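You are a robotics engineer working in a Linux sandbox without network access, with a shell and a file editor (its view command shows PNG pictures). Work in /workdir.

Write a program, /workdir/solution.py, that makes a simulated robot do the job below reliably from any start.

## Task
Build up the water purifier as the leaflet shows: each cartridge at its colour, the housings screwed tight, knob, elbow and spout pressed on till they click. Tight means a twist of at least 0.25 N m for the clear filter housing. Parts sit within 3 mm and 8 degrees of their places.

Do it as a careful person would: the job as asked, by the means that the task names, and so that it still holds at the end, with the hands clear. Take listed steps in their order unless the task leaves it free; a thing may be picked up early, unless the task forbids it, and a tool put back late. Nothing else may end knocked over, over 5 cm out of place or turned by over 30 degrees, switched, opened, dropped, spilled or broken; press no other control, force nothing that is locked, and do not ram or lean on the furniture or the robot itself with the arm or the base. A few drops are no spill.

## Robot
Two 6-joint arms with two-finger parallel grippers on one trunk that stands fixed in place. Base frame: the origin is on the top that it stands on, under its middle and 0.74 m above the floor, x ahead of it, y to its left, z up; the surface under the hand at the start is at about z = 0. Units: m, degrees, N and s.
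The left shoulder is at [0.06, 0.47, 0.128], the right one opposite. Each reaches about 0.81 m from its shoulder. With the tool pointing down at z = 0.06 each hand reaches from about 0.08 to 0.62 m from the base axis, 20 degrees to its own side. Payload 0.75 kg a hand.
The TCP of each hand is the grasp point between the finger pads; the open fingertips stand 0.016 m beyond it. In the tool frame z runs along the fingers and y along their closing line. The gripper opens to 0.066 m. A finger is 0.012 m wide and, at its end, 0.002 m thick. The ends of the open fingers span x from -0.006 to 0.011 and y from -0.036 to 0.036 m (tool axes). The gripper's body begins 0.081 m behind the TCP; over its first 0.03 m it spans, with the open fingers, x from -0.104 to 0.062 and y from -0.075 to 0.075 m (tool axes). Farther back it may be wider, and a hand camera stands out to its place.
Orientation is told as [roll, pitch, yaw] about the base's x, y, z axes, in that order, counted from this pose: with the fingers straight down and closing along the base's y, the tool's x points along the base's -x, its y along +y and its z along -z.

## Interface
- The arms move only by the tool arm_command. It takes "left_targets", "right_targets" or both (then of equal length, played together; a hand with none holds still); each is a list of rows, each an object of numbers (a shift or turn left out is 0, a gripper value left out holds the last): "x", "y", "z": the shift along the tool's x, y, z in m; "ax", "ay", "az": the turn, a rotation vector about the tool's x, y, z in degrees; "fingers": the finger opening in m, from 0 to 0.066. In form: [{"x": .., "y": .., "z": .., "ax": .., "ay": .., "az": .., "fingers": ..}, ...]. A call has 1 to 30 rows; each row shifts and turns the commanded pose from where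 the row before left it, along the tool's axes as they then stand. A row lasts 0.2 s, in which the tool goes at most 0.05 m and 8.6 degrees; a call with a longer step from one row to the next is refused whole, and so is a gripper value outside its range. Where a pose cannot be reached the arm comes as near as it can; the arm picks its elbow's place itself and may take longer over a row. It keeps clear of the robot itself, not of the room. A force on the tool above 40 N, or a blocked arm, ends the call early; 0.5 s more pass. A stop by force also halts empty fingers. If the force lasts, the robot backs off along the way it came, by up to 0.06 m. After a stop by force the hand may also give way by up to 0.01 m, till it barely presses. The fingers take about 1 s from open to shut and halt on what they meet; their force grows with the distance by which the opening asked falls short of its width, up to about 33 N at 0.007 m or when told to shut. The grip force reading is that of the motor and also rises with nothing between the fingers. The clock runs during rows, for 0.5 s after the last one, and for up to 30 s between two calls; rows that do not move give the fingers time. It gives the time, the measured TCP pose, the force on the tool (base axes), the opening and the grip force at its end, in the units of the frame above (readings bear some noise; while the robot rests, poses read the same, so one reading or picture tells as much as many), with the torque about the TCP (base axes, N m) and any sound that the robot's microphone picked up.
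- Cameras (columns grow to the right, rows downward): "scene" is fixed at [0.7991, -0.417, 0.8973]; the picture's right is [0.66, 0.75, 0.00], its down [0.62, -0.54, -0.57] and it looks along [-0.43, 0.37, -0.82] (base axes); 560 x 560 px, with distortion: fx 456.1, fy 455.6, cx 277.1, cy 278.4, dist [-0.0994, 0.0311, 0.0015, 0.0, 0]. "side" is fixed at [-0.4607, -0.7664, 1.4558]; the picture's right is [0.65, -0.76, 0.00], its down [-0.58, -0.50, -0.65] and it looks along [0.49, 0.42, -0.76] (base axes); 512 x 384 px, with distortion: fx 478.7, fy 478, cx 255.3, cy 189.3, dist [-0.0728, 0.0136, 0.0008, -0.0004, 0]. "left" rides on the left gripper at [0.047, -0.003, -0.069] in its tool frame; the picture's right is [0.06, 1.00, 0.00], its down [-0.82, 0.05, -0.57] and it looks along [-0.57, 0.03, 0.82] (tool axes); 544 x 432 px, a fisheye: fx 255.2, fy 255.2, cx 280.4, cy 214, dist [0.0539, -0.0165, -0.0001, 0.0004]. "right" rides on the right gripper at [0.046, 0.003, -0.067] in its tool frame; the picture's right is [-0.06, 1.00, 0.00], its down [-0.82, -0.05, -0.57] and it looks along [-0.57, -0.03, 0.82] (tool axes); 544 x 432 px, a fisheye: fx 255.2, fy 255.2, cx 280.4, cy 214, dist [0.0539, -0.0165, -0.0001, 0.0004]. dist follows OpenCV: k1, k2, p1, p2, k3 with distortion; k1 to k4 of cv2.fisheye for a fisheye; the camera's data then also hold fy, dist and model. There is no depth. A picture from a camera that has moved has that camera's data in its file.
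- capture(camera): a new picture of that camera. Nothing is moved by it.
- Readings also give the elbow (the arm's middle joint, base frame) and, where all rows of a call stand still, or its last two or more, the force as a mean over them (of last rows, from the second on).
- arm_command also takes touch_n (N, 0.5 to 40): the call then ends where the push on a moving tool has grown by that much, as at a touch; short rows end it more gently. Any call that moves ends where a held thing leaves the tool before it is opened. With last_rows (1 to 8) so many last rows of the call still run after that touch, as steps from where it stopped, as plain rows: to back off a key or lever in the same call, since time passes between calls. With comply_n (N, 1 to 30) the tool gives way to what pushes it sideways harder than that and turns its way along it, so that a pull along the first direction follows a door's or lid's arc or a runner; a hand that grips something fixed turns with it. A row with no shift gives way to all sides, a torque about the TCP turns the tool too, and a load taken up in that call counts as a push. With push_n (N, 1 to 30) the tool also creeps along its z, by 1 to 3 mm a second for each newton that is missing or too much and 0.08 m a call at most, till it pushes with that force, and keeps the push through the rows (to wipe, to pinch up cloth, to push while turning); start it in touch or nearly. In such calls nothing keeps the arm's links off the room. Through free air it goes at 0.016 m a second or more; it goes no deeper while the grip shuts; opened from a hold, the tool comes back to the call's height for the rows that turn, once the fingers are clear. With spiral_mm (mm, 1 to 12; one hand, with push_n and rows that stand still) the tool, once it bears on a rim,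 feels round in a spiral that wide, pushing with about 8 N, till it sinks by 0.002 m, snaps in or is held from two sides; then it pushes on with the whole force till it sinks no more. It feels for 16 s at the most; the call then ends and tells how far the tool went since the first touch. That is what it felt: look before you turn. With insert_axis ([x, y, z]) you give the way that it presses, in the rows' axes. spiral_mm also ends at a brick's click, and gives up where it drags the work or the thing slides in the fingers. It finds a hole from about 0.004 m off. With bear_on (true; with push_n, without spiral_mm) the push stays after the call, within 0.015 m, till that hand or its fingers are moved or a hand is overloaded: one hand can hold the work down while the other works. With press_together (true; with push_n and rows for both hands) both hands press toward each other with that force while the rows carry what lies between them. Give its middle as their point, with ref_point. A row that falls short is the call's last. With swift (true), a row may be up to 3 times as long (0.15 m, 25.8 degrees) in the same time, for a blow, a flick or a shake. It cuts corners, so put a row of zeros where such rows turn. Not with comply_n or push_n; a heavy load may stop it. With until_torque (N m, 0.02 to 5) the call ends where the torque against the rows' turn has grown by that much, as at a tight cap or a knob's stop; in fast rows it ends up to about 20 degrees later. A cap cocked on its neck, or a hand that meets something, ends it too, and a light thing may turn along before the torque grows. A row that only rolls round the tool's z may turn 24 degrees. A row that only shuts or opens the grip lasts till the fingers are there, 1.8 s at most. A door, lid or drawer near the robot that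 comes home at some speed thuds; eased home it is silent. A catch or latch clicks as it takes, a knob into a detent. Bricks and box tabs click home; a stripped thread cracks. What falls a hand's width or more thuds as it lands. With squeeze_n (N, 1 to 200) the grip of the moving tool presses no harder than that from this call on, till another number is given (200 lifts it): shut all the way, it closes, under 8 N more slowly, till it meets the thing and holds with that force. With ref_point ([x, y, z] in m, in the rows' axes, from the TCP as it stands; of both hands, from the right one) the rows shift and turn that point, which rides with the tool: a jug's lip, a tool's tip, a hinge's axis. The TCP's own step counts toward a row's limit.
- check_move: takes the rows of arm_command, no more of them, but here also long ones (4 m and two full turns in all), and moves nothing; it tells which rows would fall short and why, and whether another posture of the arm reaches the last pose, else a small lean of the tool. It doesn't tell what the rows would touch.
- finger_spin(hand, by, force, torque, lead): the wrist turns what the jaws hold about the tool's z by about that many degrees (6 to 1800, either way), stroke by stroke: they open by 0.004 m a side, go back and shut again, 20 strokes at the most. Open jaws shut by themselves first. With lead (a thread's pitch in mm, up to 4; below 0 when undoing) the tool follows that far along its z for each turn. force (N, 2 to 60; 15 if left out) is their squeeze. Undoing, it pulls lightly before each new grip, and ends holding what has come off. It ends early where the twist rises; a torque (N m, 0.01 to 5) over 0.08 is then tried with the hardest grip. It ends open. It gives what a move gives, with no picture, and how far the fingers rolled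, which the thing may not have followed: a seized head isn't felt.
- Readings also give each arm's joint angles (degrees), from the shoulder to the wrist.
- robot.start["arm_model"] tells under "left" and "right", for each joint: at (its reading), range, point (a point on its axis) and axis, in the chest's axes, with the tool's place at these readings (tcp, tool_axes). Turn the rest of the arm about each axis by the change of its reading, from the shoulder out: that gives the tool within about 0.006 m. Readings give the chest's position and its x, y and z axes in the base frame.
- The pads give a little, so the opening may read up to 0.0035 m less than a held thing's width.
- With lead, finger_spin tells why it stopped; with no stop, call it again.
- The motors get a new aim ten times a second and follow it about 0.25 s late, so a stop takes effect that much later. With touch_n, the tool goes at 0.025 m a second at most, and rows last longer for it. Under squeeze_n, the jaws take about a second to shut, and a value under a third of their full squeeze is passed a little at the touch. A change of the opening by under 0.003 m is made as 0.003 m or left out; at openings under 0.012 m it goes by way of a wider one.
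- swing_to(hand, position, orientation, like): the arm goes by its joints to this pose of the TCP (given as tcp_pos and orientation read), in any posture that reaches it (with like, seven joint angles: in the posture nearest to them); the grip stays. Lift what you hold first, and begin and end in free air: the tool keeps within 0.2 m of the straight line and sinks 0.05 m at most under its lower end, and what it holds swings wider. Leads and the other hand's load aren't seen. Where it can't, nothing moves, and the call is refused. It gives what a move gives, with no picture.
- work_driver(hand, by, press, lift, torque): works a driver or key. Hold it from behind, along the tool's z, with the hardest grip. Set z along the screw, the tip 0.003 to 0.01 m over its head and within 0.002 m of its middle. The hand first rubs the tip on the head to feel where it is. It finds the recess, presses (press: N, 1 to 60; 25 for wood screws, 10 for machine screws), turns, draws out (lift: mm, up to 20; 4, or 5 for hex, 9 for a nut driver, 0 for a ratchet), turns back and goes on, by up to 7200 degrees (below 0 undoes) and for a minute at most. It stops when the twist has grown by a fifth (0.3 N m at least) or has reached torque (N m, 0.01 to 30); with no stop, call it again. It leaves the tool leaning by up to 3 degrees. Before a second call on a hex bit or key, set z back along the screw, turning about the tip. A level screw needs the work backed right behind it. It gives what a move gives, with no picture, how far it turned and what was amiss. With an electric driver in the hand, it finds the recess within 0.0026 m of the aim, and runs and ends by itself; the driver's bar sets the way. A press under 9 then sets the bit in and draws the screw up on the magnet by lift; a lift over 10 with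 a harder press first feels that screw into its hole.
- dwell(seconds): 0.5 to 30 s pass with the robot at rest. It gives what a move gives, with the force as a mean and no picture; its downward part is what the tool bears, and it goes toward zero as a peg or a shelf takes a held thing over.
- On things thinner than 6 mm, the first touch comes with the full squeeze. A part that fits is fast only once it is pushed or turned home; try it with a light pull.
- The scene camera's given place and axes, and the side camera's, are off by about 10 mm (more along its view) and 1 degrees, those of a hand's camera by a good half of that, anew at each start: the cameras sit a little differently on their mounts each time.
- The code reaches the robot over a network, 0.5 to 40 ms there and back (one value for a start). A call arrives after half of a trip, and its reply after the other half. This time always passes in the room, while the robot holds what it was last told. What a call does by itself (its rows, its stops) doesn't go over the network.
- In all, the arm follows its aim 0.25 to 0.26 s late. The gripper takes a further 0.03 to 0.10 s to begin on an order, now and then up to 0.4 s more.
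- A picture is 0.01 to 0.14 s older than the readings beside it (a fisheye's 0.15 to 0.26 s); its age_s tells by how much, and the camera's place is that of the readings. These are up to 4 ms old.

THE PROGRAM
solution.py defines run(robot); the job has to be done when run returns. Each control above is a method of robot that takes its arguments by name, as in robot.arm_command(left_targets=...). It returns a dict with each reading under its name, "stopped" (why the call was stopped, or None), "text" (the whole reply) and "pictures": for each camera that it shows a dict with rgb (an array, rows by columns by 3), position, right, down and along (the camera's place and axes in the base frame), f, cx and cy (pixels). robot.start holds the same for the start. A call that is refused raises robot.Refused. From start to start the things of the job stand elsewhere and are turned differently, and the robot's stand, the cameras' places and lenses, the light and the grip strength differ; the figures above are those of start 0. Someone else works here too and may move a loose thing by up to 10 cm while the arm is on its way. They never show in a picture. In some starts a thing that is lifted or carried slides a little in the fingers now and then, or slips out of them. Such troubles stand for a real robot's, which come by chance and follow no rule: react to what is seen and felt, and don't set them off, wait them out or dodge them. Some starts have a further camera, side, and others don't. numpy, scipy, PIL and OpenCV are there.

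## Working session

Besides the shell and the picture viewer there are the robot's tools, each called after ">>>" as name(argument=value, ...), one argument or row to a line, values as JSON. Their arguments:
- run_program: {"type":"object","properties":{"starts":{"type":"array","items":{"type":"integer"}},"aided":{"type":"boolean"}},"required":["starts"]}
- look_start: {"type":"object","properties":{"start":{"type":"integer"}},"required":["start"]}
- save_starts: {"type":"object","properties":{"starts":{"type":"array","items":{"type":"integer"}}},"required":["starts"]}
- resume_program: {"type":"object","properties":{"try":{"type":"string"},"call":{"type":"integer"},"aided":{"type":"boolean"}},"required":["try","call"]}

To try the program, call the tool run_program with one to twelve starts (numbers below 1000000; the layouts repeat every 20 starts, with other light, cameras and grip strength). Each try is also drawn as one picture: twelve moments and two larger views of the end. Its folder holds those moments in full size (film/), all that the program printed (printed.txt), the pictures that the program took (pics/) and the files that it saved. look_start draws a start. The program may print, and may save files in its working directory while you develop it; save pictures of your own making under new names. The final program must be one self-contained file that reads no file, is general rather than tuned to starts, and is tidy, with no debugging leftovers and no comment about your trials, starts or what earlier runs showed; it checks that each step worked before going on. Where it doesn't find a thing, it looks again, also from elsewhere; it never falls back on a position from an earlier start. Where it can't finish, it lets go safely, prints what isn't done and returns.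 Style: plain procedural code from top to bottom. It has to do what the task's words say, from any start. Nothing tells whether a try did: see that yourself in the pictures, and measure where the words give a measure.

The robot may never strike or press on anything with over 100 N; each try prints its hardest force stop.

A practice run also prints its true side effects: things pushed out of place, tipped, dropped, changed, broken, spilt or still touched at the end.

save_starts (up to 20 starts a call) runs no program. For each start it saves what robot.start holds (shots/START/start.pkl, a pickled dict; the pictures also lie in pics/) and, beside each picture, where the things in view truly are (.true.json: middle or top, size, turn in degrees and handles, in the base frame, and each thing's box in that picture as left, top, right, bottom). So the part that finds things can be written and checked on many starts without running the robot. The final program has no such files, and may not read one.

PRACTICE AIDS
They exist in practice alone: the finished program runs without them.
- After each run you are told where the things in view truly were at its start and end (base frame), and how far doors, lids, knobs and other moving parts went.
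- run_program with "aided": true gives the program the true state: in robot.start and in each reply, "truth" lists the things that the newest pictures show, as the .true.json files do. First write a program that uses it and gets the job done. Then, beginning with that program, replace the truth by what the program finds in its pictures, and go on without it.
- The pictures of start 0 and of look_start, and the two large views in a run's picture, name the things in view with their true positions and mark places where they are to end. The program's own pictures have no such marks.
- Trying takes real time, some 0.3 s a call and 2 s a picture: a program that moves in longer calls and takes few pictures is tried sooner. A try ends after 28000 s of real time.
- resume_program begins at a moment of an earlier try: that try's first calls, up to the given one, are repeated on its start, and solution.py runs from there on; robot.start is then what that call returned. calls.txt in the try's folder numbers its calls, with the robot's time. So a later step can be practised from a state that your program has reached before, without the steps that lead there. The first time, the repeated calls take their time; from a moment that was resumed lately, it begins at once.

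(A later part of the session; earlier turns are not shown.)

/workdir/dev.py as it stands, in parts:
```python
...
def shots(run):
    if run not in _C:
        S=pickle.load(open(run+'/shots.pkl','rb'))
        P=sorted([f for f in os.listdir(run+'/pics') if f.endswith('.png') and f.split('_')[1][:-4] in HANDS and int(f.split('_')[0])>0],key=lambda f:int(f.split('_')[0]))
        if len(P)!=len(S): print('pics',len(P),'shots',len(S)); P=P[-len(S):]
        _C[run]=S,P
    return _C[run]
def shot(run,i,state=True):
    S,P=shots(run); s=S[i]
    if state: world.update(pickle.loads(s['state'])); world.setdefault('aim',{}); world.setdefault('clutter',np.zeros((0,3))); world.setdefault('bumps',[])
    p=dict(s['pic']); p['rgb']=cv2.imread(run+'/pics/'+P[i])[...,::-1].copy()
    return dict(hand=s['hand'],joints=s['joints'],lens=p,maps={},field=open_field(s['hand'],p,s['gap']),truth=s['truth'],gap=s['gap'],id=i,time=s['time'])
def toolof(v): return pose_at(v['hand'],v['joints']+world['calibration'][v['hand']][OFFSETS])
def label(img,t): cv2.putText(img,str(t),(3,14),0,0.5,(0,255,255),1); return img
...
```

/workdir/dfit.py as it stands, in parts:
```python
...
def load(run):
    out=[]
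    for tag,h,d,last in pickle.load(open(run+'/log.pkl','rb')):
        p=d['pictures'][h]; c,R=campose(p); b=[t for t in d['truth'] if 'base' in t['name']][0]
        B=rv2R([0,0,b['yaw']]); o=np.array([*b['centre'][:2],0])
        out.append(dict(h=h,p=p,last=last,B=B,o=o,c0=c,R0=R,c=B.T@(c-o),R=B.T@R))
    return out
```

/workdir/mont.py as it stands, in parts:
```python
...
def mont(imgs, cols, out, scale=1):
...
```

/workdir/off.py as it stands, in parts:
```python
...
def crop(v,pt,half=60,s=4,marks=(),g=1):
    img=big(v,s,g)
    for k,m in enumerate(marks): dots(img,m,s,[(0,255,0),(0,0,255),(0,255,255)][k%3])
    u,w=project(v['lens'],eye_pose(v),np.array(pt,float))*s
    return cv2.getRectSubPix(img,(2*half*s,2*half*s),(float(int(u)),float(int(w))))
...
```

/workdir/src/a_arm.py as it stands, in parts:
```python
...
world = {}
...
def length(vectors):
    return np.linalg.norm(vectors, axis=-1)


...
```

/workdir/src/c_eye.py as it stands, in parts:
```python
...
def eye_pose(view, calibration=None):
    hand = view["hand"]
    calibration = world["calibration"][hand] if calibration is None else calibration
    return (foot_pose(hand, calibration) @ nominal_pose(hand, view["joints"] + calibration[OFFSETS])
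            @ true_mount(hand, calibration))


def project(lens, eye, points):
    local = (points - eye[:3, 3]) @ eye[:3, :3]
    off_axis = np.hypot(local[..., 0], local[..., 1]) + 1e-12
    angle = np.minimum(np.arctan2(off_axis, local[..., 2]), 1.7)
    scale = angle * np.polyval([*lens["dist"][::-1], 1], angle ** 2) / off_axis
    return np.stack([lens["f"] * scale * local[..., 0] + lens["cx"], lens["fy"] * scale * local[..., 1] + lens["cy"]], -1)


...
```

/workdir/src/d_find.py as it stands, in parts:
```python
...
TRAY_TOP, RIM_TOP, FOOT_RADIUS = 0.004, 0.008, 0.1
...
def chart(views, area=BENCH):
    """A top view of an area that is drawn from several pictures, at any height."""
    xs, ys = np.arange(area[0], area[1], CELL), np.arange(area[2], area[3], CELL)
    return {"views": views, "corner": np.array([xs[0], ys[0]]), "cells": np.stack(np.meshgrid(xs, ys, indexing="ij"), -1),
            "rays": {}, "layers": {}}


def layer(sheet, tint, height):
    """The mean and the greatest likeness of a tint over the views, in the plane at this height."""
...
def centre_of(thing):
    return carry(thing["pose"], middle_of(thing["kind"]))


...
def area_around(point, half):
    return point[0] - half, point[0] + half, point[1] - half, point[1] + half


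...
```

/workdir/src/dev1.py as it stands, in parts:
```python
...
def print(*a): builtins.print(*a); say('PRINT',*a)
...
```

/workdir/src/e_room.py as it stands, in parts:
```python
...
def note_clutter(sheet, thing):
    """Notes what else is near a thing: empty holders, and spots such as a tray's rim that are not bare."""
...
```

```bash
cd /workdir && sed -n '/===== stopper 1/,/===== stopper 3/p' runs/041_start79/out.txt | cut -c1-200 | grep -v "bear\|base #\|load #"; cat dev.py | head -40; cat > t66.py <<'EOF'
from dev import *
ims=[]
for i in (135,136,137,138,143,144):
    v=shot('runs/041_start79',i); ims.append(crop(v,(0.328,0.072,0.016),70,3))
mont(ims,3,'m.png')
EOF
python3 t66.py
```

```text
 603.7 ===== stopper 1 cpu 76 calls 449 pics 123
 610.7  examine #123 True stopper [391.  197.8  13.2] y0 t1 | err [1.  0.2 0.2] y-147.0 t0 share 0.95  
 610.7  plan left cost 6.1 final True tilts 30 30 point [ 0.   0.  13.5]
 622.3  picked #125 ('stopper', 1.0, 28) stopper [389.4 199.6  37.7] y180 t0 | err [-0.6 -0.  -1.3] y-147.0 t1 g 0.0302
 629.1  lined up onbase [-86.7  28.3 144. ] t0.1 | true [-86.7  27.5 145. ] y-178 t1 z[0.135, 0.154]
 630.3  lowered onbase [-86.4  28.5 135.1] t0.1 | true [-86.8  28.5 136. ] y-177 t1 z[0.126, 0.145] F[4.3, -9.4, 11.3] T[0.34, 0.05, -0.09] g0.0302
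 636.1  released onbase [-85.8  28.1 134.9] t2.2 | true [-86.8  28.5 135. ] y-179 t3 z[0.125, 0.146]
 647.5  pushed onbase [-88.   28.  130.3] t0.0 | true [-86.9  29.5 130. ] y-179 t0 z[0.121, 0.139]
 648.5   sits True [0.6 0.2 0.5] 0
 648.5  CONFIRMED True ('stopper', 1.0, 19) onbase [-88.   28.  130.3] t0.0 | true [-86.9  29.5 130. ] y-179 t0 z[0.121, 0.139]
 648.5 ===== stopper 2 cpu 79 calls 487 pics 129
 657.8  examine #129 True stopper [499.8 365.2   9.2] y0 t4 | err [ 1.8 -0.3  0.2] y-67.0 t5 share 0.99  
 657.8  plan left cost 2.0 final True tilts 4 0 point [ 0.   0.  13.5]
 668.8  picked #131 ('stopper', 0.88, 28) stopper [497.5 365.5  38.5] y119 t5 | err [ 1.5 -0.1 -0.5] y-70.0 t4 g 0.0304
 682.3  lined up onbase [  0.8  27.9 145.2] t0.2 | true [ -1.6  30.  148. ] y111 t4 z[0.138, 0.159]
 683.4  lowered onbase [  0.6  28.5 135.4] t0.2 | true [ -1.7  31.  138. ] y111 t4 z[0.128, 0.149] F[1.4, -3.3, 7.0] T[0.23, 0.26, -0.01] g0.0302
 689.2  released onbase [ -0.4  30.1 135.2] t0.3 | true [  1.6  27.2 133. ] y111 t12 z[0.12, 0.146]
 701.5  pushed onbase [  0.   28.  130.3] t0.0 | true [  0.6  27.2 130. ] y111 t0 z[0.121, 0.139]
 702.5   sits True [ 0.5 -1.   0.1] 0
 702.5  CONFIRMED True ('stopper', 0.73, 11) onbase [  0.   28.  130.3] t0.0 | true [  0.6  27.2 130. ] y111 t0 z[0.121, 0.139]
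 702.5 ===== stopper 3 cpu 81 calls 536 pics 135
exec(open('off.py').read())
import os
_C={}
def shots(run):
    if run not in _C:
        S=pickle.load(open(run+'/shots.pkl','rb'))
        P=sorted([f for f in os.listdir(run+'/pics') if f.endswith('.png') and f.split('_')[1][:-4] in HANDS and int(f.split('_')[0])>0],key=lambda f:int(f.split('_')[0]))
        if len(P)!=len(S): print('pics',len(P),'shots',len(S)); P=P[-len(S):]
        _C[run]=S,P
    return _C[run]
def shot(run,i,state=True):
    S,P=shots(run); s=S[i]
    if state: world.update(pickle.loads(s['state'])); world.setdefault('aim',{}); world.setdefault('clutter',np.zeros((0,3))); world.setdefault('bumps',[])
    p=dict(s['pic']); p['rgb']=cv2.imread(run+'/pics/'+P[i])[...,::-1].copy()
    return dict(hand=s['hand'],joints=s['joints'],lens=p,maps={},field=open_field(s['hand'],p,s['gap']),truth=s['truth'],gap=s['gap'],id=i,time=s['time'])
def toolof(v): return pose_at(v['hand'],v['joints']+world['calibration'][v['hand']][OFFSETS])
def label(img,t): cv2.putText(img,str(t),(3,14),0,0.5,(0,255,255),1); return img
NAME={'base':'base','black':'black filter','holder':'#'}
def tru(v,kind,near):
    T=[t for t in v['truth'] or [] if NAME.get(kind,kind) in t['name']]
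    return min(T,key=lambda t:length(np.array(t['centre'])-near)) if T else None
def show(v,kind,pose,others=None,half=70,s=3):
    pts,px,nr,ti=outline(v,kind,pose,others); off,cl=find_edges(v,px,nr,ti,2)
    ok=cl&(abs(off)<1.5)
    return label(crop(v,carry(pose,middle_of(kind)),half,s,[px[ok],px[~ok]]),v['id'])
def guess(v,kind):
    h=v['hand']
    if h in world['held'] and world['held'][h]['kind']==kind: return toolof(v)@world['held'][h]['in_hand'],all_but(None),True
    t=min([t for t in world['things'] if t['kind']==kind],key=lambda t:length(centre_of(t)-toolof(v)[:3,3])); return t['pose'],all_but(t),False
def vs_truth(run,i,kind,spread=[0.003]*3+[3]*3):
    v=shot(run,i); pose,others,held=guess(v,kind); c=carry(pose,middle_of(kind))
    b=tru(v,'base',c); g=(world['base'][:3,3]-b['centre'])*[1,1,0] if b else np.zeros(3); t=tru(v,kind,c-g)
    pose=shifted(pose,t['centre']+g-c)
    r=fit(kind,pose,[v],spread,(10,6,4,3,2),others)
    return v,r,others,(carry(r['pose'],middle_of(kind))-g-t['centre'])*1e3
def overlay(R,i,kinds=('base','load'),s=1):
    v=shot(R,i); im=big(v,s); h=v['hand']; L=None
    if h in world['held']: L={'kind':world['held'][h]['kind'],'pose':toolof(v)@world['held'][h]['in_hand']}
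    items=[]
    for k in kinds:
```

View /workdir/m.png

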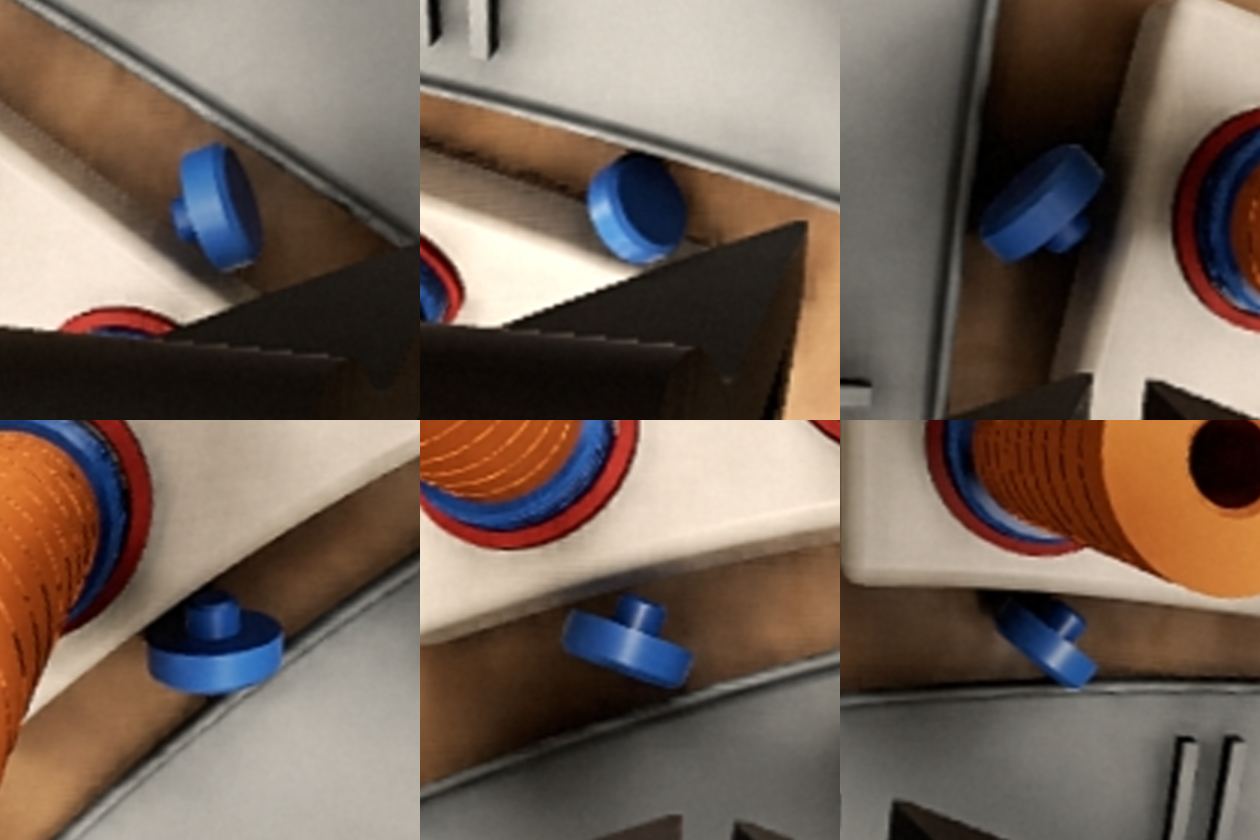

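```bash
cd /workdir && cat > t67.py <<'EOF'
from dev import *
R='runs/041_start79'
S,P=shots(R)
for i in range(118,140):
    s=S[i]; print(i,s['time'],s['hand'],[(np.round(np.array(t['centre'])*1e3).astype(int).tolist(),t['tilt']) for t in s['truth'] if 'stopper' in t['name']])
EOF
python3 t67.py; cat runs/041_start79/printed.txt | head; ls runs/041_start79 | head -30; sed -n 1,3p runs/041_start79/calls.txt
```

```text
118 569.5 left [([502, 366, 9], 5), ([394, 198, 13], 0), ([353, 140, 13], 0)]
119 574.1 left [([502, 366, 9], 5), ([394, 198, 13], 0), ([353, 140, 13], 0)]
120 585.4 left [([502, 366, 9], 5), ([394, 198, 13], 0), ([353, 140, 13], 0)]
121 590.7 left [([502, 366, 9], 5), ([394, 198, 13], 0), ([353, 140, 13], 0)]
122 603.7 left [([502, 366, 9], 5), ([394, 198, 13], 0), ([353, 140, 13], 0)]
123 608.3 left [([502, 366, 9], 5), ([394, 198, 13], 0), ([353, 140, 13], 0)]
124 610.7 left [([502, 366, 9], 5), ([394, 198, 13], 0), ([353, 140, 13], 0)]
125 617.2 left [([502, 366, 9], 5), ([394, 198, 13], 0), ([353, 140, 13], 0)]
126 626.7 left [([502, 366, 9], 5), ([164, 35, 171], 1), ([353, 140, 13], 0)]
127 629.1 left [([502, 366, 9], 5), ([165, 36, 145], 1), ([353, 140, 13], 0)]
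128 648.5 left [([502, 366, 9], 5), ([165, 38, 130], 0), ([353, 140, 13], 0)]
129 655.4 left [([502, 366, 9], 5), ([165, 38, 130], 0), ([353, 140, 13], 0)]
130 657.8 left [([502, 366, 9], 5), ([165, 38, 130], 0), ([353, 140, 13], 0)]
131 664.0 left [([502, 366, 9], 5), ([165, 38, 130], 0), ([353, 140, 13], 0)]
132 674.3 left [([252, 29, 166], 1), ([165, 38, 130], 0), ([331, 73, 16], 90)]
133 679.3 left [([250, 32, 149], 2), ([165, 38, 130], 0), ([331, 73, 16], 90)]
134 702.5 left [([252, 28, 130], 0), ([165, 38, 130], 0), ([331, 73, 16], 90)]
135 706.6 left [([252, 28, 130], 0), ([165, 38, 130], 0), ([331, 73, 16], 90)]
136 709.1 left [([252, 28, 130], 0), ([165, 38, 130], 0), ([331, 73, 16], 90)]
137 712.0 left [([252, 28, 130], 0), ([165, 38, 130], 0), ([331, 73, 16], 90)]
138 716.7 left [([252, 28, 130], 0), ([165, 38, 130], 0), ([331, 73, 16], 90)]
139 723.1 left [([252, 28, 130], 0), ([165, 38, 130], 0), ([331, 73, 16], 90)]
moving the base: stopped in row 4 (right hand): the held thing left the tool; the commanded pose is now the measured one
stopper 3: no hand can take it as it lies
stopper 3: no hand can take it as it lies
stopper 3: no hand can take it as it lies
stopper 3: no hand can take it as it lies
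stopper 3: no hand can take it as it lies
Stopped: it could not be fitted
Not done: stopper 3, housing 1, housing 2, housing 3, knob, elbow, spout
calls.txt
film
film.png
out.txt
pics
printed.txt
shots.pkl
solution.py
w_365.8.pkz
w_403.5.pkz
w_434.3.pkz
w_468.0.pkz
w_516.6.pkz
w_561.6.pkz
w_603.7.pkz
w_648.5.pkz
w_702.5.pkz
1 0.8 s swing_to
2 2.2 s swing_to
3 2.9 s swing_to
```

```bash
cd /workdir && cat > t68.py <<'EOF'
import pickle,glob,numpy as np,re
for R in sorted(glob.glob('runs/0[34]*_start*')):
    try: S=pickle.load(open(R+'/shots.pkl','rb'))
    except Exception: continue
    if not S or not S[0].get('truth') or 'state' not in S[0]: continue
    prev=None; out=[]
    for i,s in enumerate(S):
        T=s['truth']; st=pickle.loads(s['state'])
        if prev is not None and T and len(T)==len(prev):
            for a,b in zip(prev,T):
                d=np.linalg.norm(np.array(a['centre'])-b['centre'])
                held=[l['kind'] for l in (st['held'] or {}).values()]
                if a['name']==b['name'] and d>0.015 and 'base' not in a['name'] and b['centre'][2]<0.08 and a['centre'][2]<0.08 and abs(b['centre'][2]-a['centre'][2])<0.03 and not (abs(b['centre'][0]-0.25)<0.13 and abs(b['centre'][1])<0.06):
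                    out.append(f"  t{s['time']} {st['begun']} held{held} {a['name']} {np.round(np.array(a['centre'])*1e3).astype(int)}t{a['tilt']} -> {np.round(np.array(b['centre'])*1e3).astype(int)}t{b['tilt']} d{d*1e3:.0f}")
        prev=T
    print(R,len(S)); print('\n'.join(out)) if out else None
EOF
python3 t68.py 2>&1 | cut -c1-170 | head -120
```

```text
runs/030_start45 21
  t1187.1 elbow held[] blue inlet elbow [351 -63  71]t1 -> [351 -63  48]t0 d23
runs/031_start61 172
runs/031_start63 158
runs/031_start64 263
  t537.6 stopper held[] blue cartridge stopper [396 322  13]t0 -> [343 341  13]t0 d56
runs/031_start66 157
  t1373.2 elbow held[] blue inlet elbow [ 368 -315   12]t90 -> [ 403 -298   12]t90 d39
runs/031_start68 158
  t1380.6 knob held[] blue inlet elbow [ 376 -210   12]t90 -> [ 391 -211   12]t90 d15
  t1380.6 knob held[] swan neck spout [ 348 -161   76]t3 -> [ 369 -165   77]t2 d21
runs/032_start63 35
runs/033_start63 81
runs/034_start63 24
runs/035_start65 177
  t482.6 stopper held[] blue cartridge stopper [418 220  13]t0 -> [497 278  13]t0 d98
  t1206.7 elbow held[] blue inlet elbow [352 -64  68]t0 -> [352 -63  48]t0 d20
runs/035_start69 182
runs/035_start70 162
runs/035_start71 180
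runs/037_start70 215
  t1346.3 elbow held[] red sealing ring [340  19  32]t0 -> [ 424 -210   42]t93 d244
  t1346.3 elbow held[] red sealing ring [253  30  32]t0 -> [ 345 -169   44]t94 d220
  t1346.3 elbow held[] red sealing ring [166  40  32]t0 -> [ 267 -128   46]t95 d197
  t1403.3 elbow held[] clear filter housing [295 -76  42]t95 -> [ 373 -117   40]t95 d88
  t1408.4 elbow held[] clear filter housing [ 452 -157   38]t95 -> [295 -76  42]t95 d177
  t1408.4 elbow held[] clear filter housing [ 373 -117   40]t95 -> [ 452 -157   38]t95 d89
  t1410.9 elbow held[] clear filter housing [295 -76  42]t95 -> [ 452 -157   38]t95 d177
  t1410.9 elbow held[] clear filter housing [ 452 -157   38]t95 -> [ 373 -117   40]t95 d89
  t1413.5 elbow held[] clear filter housing [ 452 -157   38]t95 -> [295 -76  42]t95 d177
  t1413.5 elbow held[] clear filter housing [ 373 -117   40]t95 -> [ 452 -157   38]t95 d89
  t1418.5 elbow held[] clear filter housing [ 452 -157   38]t95 -> [295 -76  42]t95 d177
  t1418.5 elbow held[] clear filter housing [ 373 -117   40]t95 -> [ 452 -157   38]t95 d89
  t1420.7 elbow held[] clear filter housing [295 -76  42]t95 -> [ 373 -117   40]t95 d88
  t1426.0 elbow held[] clear filter housing [ 373 -117   40]t95 -> [295 -76  42]t95 d88
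  t1472.7 elbow held[] clear filter housing [295 -76  42]t95 -> [ 373 -117   40]t95 d88
  t1477.8 elbow held[] clear filter housing [ 452 -157   38]t95 -> [295 -76  42]t95 d177
  t1477.8 elbow held[] clear filter housing [ 373 -117   40]t95 -> [ 452 -157   38]t95 d89
  t1480.3 elbow held[] clear filter housing [295 -76  42]t95 -> [ 452 -157   38]t95 d177
  t1480.3 elbow held[] clear filter housing [ 452 -157   38]t95 -> [ 373 -117   40]t95 d89
  t1482.8 elbow held[] clear filter housing [ 452 -157   38]t95 -> [295 -76  42]t95 d177
  t1482.8 elbow held[] clear filter housing [ 373 -117   40]t95 -> [ 452 -157   38]t95 d89
  t1487.8 elbow held[] clear filter housing [ 452 -157   38]t95 -> [295 -76  42]t95 d177
  t1487.8 elbow held[] clear filter housing [ 373 -117   40]t95 -> [ 452 -157   38]t95 d89
  t1490.1 elbow held[] clear filter housing [295 -76  42]t95 -> [ 373 -117   40]t95 d88
  t1495.3 elbow held[] clear filter housing [ 373 -117   40]t95 -> [295 -76  42]t95 d88
  t1527.4 elbow held[] clear filter housing [295 -76  42]t95 -> [ 373 -117   40]t95 d88
  t1532.2 elbow held[] clear filter housing [ 373 -117   40]t95 -> [295 -76  42]t95 d88
  t1537.1 elbow held[] clear filter housing [295 -76  42]t95 -> [ 373 -117   40]t95 d88
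  t1539.4 elbow held[] clear filter housing [ 452 -157   38]t95 -> [295 -76  42]t95 d177
  t1539.4 elbow held[] clear filter housing [ 373 -117   40]t95 -> [ 452 -157   38]t95 d89
  t1541.8 elbow held[] clear filter housing [ 452 -157   38]t95 -> [295 -76  42]t95 d177
  t1541.8 elbow held[] clear filter housing [ 373 -117   40]t95 -> [ 452 -157   38]t95 d89
  t1576.3 elbow held[] clear filter housing [295 -76  42]t95 -> [ 373 -117   40]t95 d88
  t1586.5 elbow held[] clear filter housing [ 452 -157   38]t95 -> [295 -76  42]t95 d177
  t1586.5 elbow held[] clear filter housing [ 373 -117   40]t95 -> [ 452 -157   38]t95 d89
  t1591.5 elbow held[] clear filter housing [ 452 -157   38]t95 -> [295 -76  42]t95 d177
  t1591.5 elbow held[] clear filter housing [ 373 -117   40]t95 -> [ 452 -157   38]t95 d89
  t1593.7 elbow held[] clear filter housing [295 -76  42]t95 -> [ 373 -117   40]t95 d88
  t1599.0 elbow held[] clear filter housing [ 373 -117   40]t95 -> [295 -76  42]t95 d88
  t1637.0 elbow held[] clear filter housing [295 -76  42]t95 -> [ 373 -117   40]t95 d88
  t1641.8 elbow held[] clear filter housing [ 373 -117   40]t95 -> [295 -76  42]t95 d88
  t1646.7 elbow held[] clear filter housing [295 -76  42]t95 -> [ 373 -117   40]t95 d88
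  t1649.0 elbow held[] clear filter housing [ 452 -157   38]t95 -> [295 -76  42]t95 d177
  t1649.0 elbow held[] clear filter housing [ 373 -117   40]t95 -> [ 452 -157   38]t95 d89
  t1651.4 elbow held[] clear filter housing [ 452 -157   38]t95 -> [295 -76  42]t95 d177
  t1651.4 elbow held[] clear filter housing [ 373 -117   40]t95 -> [ 452 -157   38]t95 d89
  t1686.2 elbow held[] clear filter housing [295 -76  42]t95 -> [ 373 -117   40]t95 d88
  t1691.3 elbow held[] clear filter housing [ 452 -157   38]t95 -> [295 -76  42]t95 d177
  t1691.3 elbow held[] clear filter housing [ 373 -117   40]t95 -> [ 452 -157   38]t95 d89
  t1693.8 elbow held[] clear filter housing [295 -76  42]t95 -> [ 452 -157   38]t95 d177
  t1693.8 elbow held[] clear filter housing [ 452 -157   38]t95 -> [ 373 -117   40]t95 d89
  t1696.4 elbow held[] clear filter housing [ 452 -157   38]t95 -> [295 -76  42]t95 d177
  t1696.4 elbow held[] clear filter housing [ 373 -117   40]t95 -> [ 452 -157   38]t95 d89
  t1701.4 elbow held[] clear filter housing [ 452 -157   38]t95 -> [295 -76  42]t95 d177
  t1701.4 elbow held[] clear filter housing [ 373 -117   40]t95 -> [ 452 -157   38]t95 d89
  t1703.6 elbow held[] clear filter housing [295 -76  42]t95 -> [ 373 -117   40]t95 d88
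  t1708.8 elbow held[] clear filter housing [ 373 -117   40]t95 -> [295 -76  42]t95 d88
  t1754.8 elbow held[] clear filter housing [295 -76  42]t95 -> [ 373 -117   40]t95 d88
  t1759.5 elbow held[] clear filter housing [ 373 -117   40]t95 -> [295 -76  42]t95 d88
  t1764.5 elbow held[] clear filter housing [295 -76  42]t95 -> [ 373 -117   40]t95 d88
  t1766.7 elbow held[] clear filter housing [ 452 -157   38]t95 -> [295 -76  42]t95 d177
  t1766.7 elbow held[] clear filter housing [ 373 -117   40]t95 -> [ 452 -157   38]t95 d89
  t1769.2 elbow held[] clear filter housing [ 452 -157   38]t95 -> [295 -76  42]t95 d177
  t1769.2 elbow held[] clear filter housing [ 373 -117   40]t95 -> [ 452 -157   38]t95 d89
  t1804.4 elbow held[] clear filter housing [295 -76  42]t95 -> [ 373 -117   40]t95 d88
  t1809.4 elbow held[] clear filter housing [ 452 -157   38]t95 -> [295 -76  42]t95 d177
  t1809.4 elbow held[] clear filter housing [ 373 -117   40]t95 -> [ 452 -157   38]t95 d89
  t1811.9 elbow held[] clear filter housing [295 -76  42]t95 -> [ 452 -157   38]t95 d177
  t1811.9 elbow held[] clear filter housing [ 452 -157   38]t95 -> [ 373 -117   40]t95 d89
  t1814.5 elbow held[] clear filter housing [ 452 -157   38]t95 -> [295 -76  42]t95 d177
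  t1814.5 elbow held[] clear filter housing [ 373 -117   40]t95 -> [ 452 -157   38]t95 d89
  t1819.5 elbow held[] clear filter housing [ 452 -157   38]t95 -> [295 -76  42]t95 d177
  t1819.5 elbow held[] clear filter housing [ 373 -117   40]t95 -> [ 452 -157   38]t95 d89
  t1821.7 elbow held[] clear filter housing [295 -76  42]t95 -> [ 373 -117   40]t95 d88
  t1826.9 elbow held[] clear filter housing [ 373 -117   40]t95 -> [295 -76  42]t95 d88
  t1872.1 elbow held[] clear filter housing [295 -76  42]t95 -> [ 373 -117   40]t95 d88
  t1876.8 elbow held[] clear filter housing [ 373 -117   40]t95 -> [295 -76  42]t95 d88
  t1881.8 elbow held[] clear filter housing [295 -76  42]t95 -> [ 373 -117   40]t95 d88
  t1884.0 elbow held[] clear filter housing [ 452 -157   38]t95 -> [295 -76  42]t95 d177
  t1884.0 elbow held[] clear filter housing [ 373 -117   40]t95 -> [ 452 -157   38]t95 d89
  t1886.5 elbow held[] clear filter housing [ 452 -157   38]t95 -> [295 -76  42]t95 d177
  t1886.5 elbow held[] clear filter housing [ 373 -117   40]t95 -> [ 452 -157   38]t95 d89
  t1921.4 elbow held[] clear filter housing [295 -76  42]t95 -> [ 373 -117   40]t95 d88
  t1931.5 elbow held[] clear filter housing [ 452 -157   38]t95 -> [295 -76  42]t95 d177
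  t1931.5 elbow held[] clear filter housing [ 373 -117   40]t95 -> [ 452 -157   38]t95 d89
  t1936.5 elbow held[] clear filter housing [ 452 -157   38]t95 -> [295 -76  42]t95 d177
  t1936.5 elbow held[] clear filter housing [ 373 -117   40]t95 -> [ 452 -157   38]t95 d89
  t1938.7 elbow held[] clear filter housing [295 -76  42]t95 -> [ 373 -117   40]t95 d88
  t1944.0 elbow held[] clear filter housing [ 373 -117   40]t95 -> [295 -76  42]t95 d88
runs/038_start70 20
runs/039_start72 167
runs/039_start73 205
  t555.8 stopper held[] blue cartridge stopper [442 359  13]t0 -> [364 369  13]t0 d79
runs/039_start74 192
runs/039_start75 210
  t1223.5 knob held[] black flow knob [ 295 -403   14]t0 -> [ 234 -325   14]t0 d99
runs/039_start76 177
  t632.7 stopper held[] blue cartridge stopper [342 129  13]t0 -> [389 161  13]t0 d57
  t1304.4 elbow held[] blue inlet elbow [117 -44  66]t1 -> [116 -45  49]t5 d17
```

```bash
cd /workdir && cat > t66.py <<'EOF'
from dev import *
ims=[]
R='runs/041_start82'
for i in (129,130,131,141,187,188,189,191):
    v=shot(R,i); 
    p=(0.391,0.172,0.01) if i<188 else toolof(v)[:3,3] if i<190 else (0.34,0.025,0.135)
    ims.append(label(crop(v,p,90,2),i))
    print(i,v['time'],[(np.round(np.array(t['centre'])*1e3).astype(int).tolist(),t['tilt']) for t in v['truth'] if 'stopper' in t['name']],toolof(v)[:3,3]*1e3,toolof(v)[:3,1].round(2))
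mont(ims,4,'m.png')
EOF
python3 t66.py; awk '$2>=648 && $2<=666' runs/041_start82/calls.txt | head -40
```

```text
129 644.5 [([357, 399, 13], 0), ([164, 41, 130], 0), ([388, 177, 9], 0)] [412.306 145.587 125.14 ] [0.77 0.64 0.08]
130 648.2 [([357, 399, 13], 0), ([164, 41, 130], 0), ([388, 177, 9], 0)] [427.644 173.666 138.865] [-0.23 -0.96  0.16]
131 654.8 [([357, 399, 13], 0), ([164, 41, 130], 0), ([388, 177, 9], 0)] [394.534 172.063  53.586] [0.26 0.97 0.01]
141 733.7 [([251, 35, 130], 0), ([164, 41, 130], 0), ([389, 176, 9], 0)] [395.17  171.45   53.666] [-0.  1. -0.]
187 911.5 [([251, 35, 130], 0), ([164, 41, 130], 0), ([389, 174, 9], 0)] [395.16  167.689  52.31 ] [0.71 0.7  0.04]
188 922.4 [([251, 35, 130], 0), ([164, 41, 130], 0), ([344, 21, 154], 3)] [342.439  21.125 169.712] [ 0.9   0.43 -0.  ]
189 926.6 [([251, 35, 130], 0), ([164, 41, 130], 0), ([342, 22, 144], 3)] [340.702  21.95  160.01 ] [0.91 0.42 0.  ]
191 948.4 [([251, 35, 130], 0), ([164, 41, 130], 0), ([342, 22, 138], 0)] [352.912  13.772 217.522] [ 1.   -0.02 -0.02]
600 648.2 s dwell
601 648.2 s capture
602 650.6 s arm_command
603 653.7 s swing_to
604 654.8 s dwell
605 654.8 s capture
606 655.5 s arm_command
607 656.9 s arm_command
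608 662.4 s arm_command
609 663.1 s arm_command
610 664.0 s arm_command
611 665.2 s arm_command
```

View /workdir/m.png

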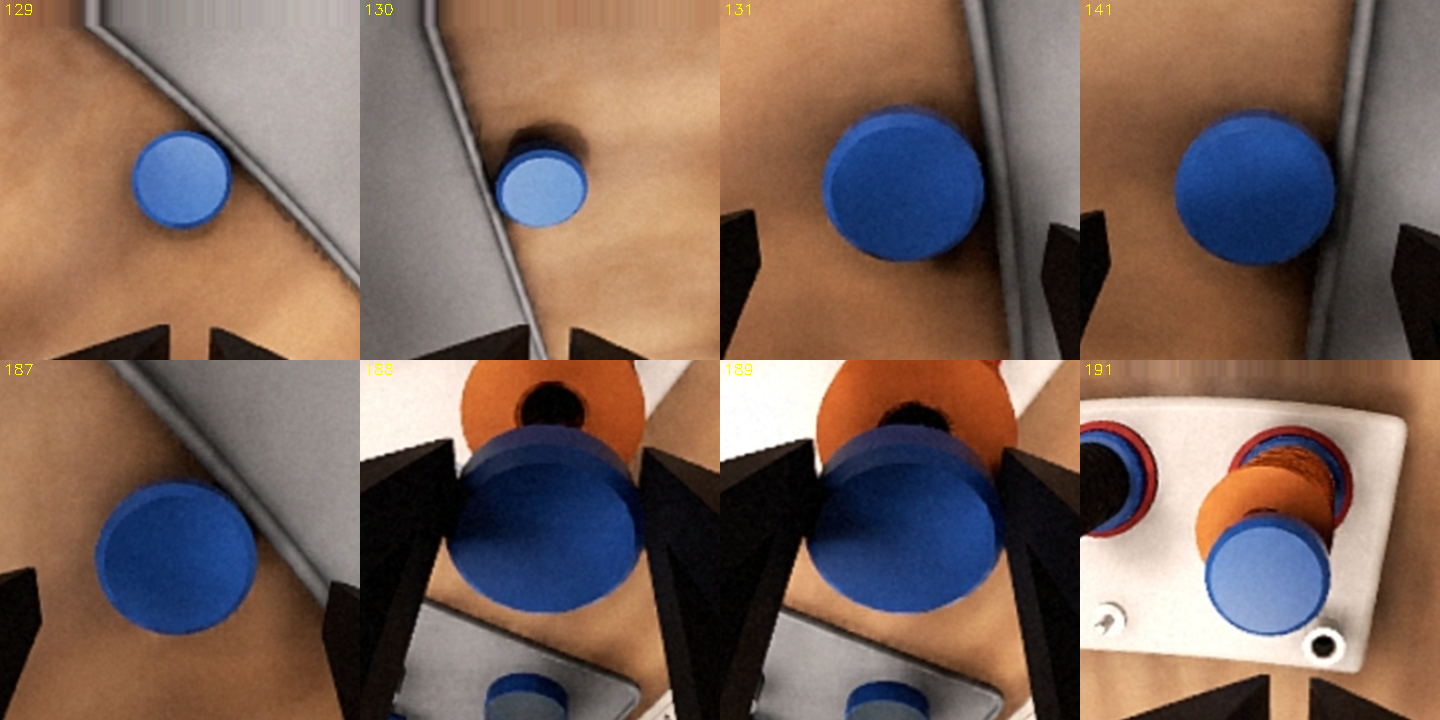

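```bash
cd /workdir && cat > t69.py <<'EOF'
from dev import *
ims=[]
def one(R,i,kind):
    V=[shot(R,i),shot(R,i+1)]; world['begun']=kind
    t=min([t for t in world['things'] if t['kind']==kind],key=lambda t:length((centre_of(t)-toolof(V[1])[:3,3])[:2]))
    c=centre_of(t); sh=chart(V,area_around(c,0.14)); note_clutter(sh,t)
    for v in V[:1]: ims.append(label(crop(v,c,90,2,[project(v['lens'],eye_pose(v),world['clutter'])]),R[-2:]+f' {i}'))
    for k,m in(('plain',1),('wood',0)):
        L=layer(sh,k,RIM_TOP)[m][30:-30,30:-30]; ims.append(cv2.cvtColor(cv2.resize((L*255).clip(0,255).astype(np.uint8),(360,360),interpolation=0),8))
one('runs/041_start82',129,'stopper'); one('runs/041_start82',185,'stopper'); one('runs/041_start79',129,'stopper'); one('runs/041_start79',143,'stopper')
mont(ims,6,'m.png')
EOF
python3 t69.py; grep -h "  load #" runs/039*/out.txt runs/041*/out.txt runs/035*/out.txt | python3 -c "
import sys,re
L=[l for l in sys.stdin]
bad=[l for l in L if not any(float(a)>0.5 and int(b)>9 for a,b in re.findall(r'\(([\d.]+), (\d+)\)',l))]
print(len(L),len(bad)); print(''.join(bad)[:3000])"
```

```text
374 12
 867.8   load #130 [(0.46, 25), (0.4, 21), (0.34, 17)] d [0. 0. 0.] [0. 0. 0.]
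1058.3   load #157 [(0.27, 26), (0.3, 29), (0.24, 22)] d [0. 0. 0.] [0. 0. 0.]
1063.7   load #158 [(0.29, 27), (0.29, 28), (0.21, 20)] d [0. 0. 0.] [0. 0. 0.]
1050.1   load #151 [(0.41, 27), (0.35, 23), (0.19, 14)] d [0. 0. 0.] [0. 0. 0.]
1059.1   load #142 [(0.4, 39), (0.33, 31), (0.32, 29)] d [0. 0. 0.] [0. 0. 0.]
1064.4   load #143 [(0.42, 41), (0.4, 38), (0.38, 35)] d [0. 0. 0.] [0. 0. 0.]
1159.5   load #167 [(0.5, 50), (0.37, 35), (0.32, 30)] d [0. 0. 0.] [0. 0. 0.]
1161.4   load #168 [(0.49, 49), (0.36, 34), (0.28, 26)] d [0. 0. 0.] [0. 0. 0.]
 922.4   load #188 [(0.04, 1), (0.0, 0), (0.0, 0)] d [0. 0. 0.] [0. 0. 0.]
 926.6   load #189 [(0.0, 0), (0.0, 0), (0.0, 0)] d [0. 0. 0.] [0. 0. 0.]
1040.7   load #144 [(0.47, 28), (0.41, 22), (0.37, 18)] d [0. 0. 0.] [0. 0. 0.]
1257.5   load #160 [(0.0, 0), (0.0, 0), (0.0, 0)] d [0. 0. 0.] [0. 0. 0.]
```

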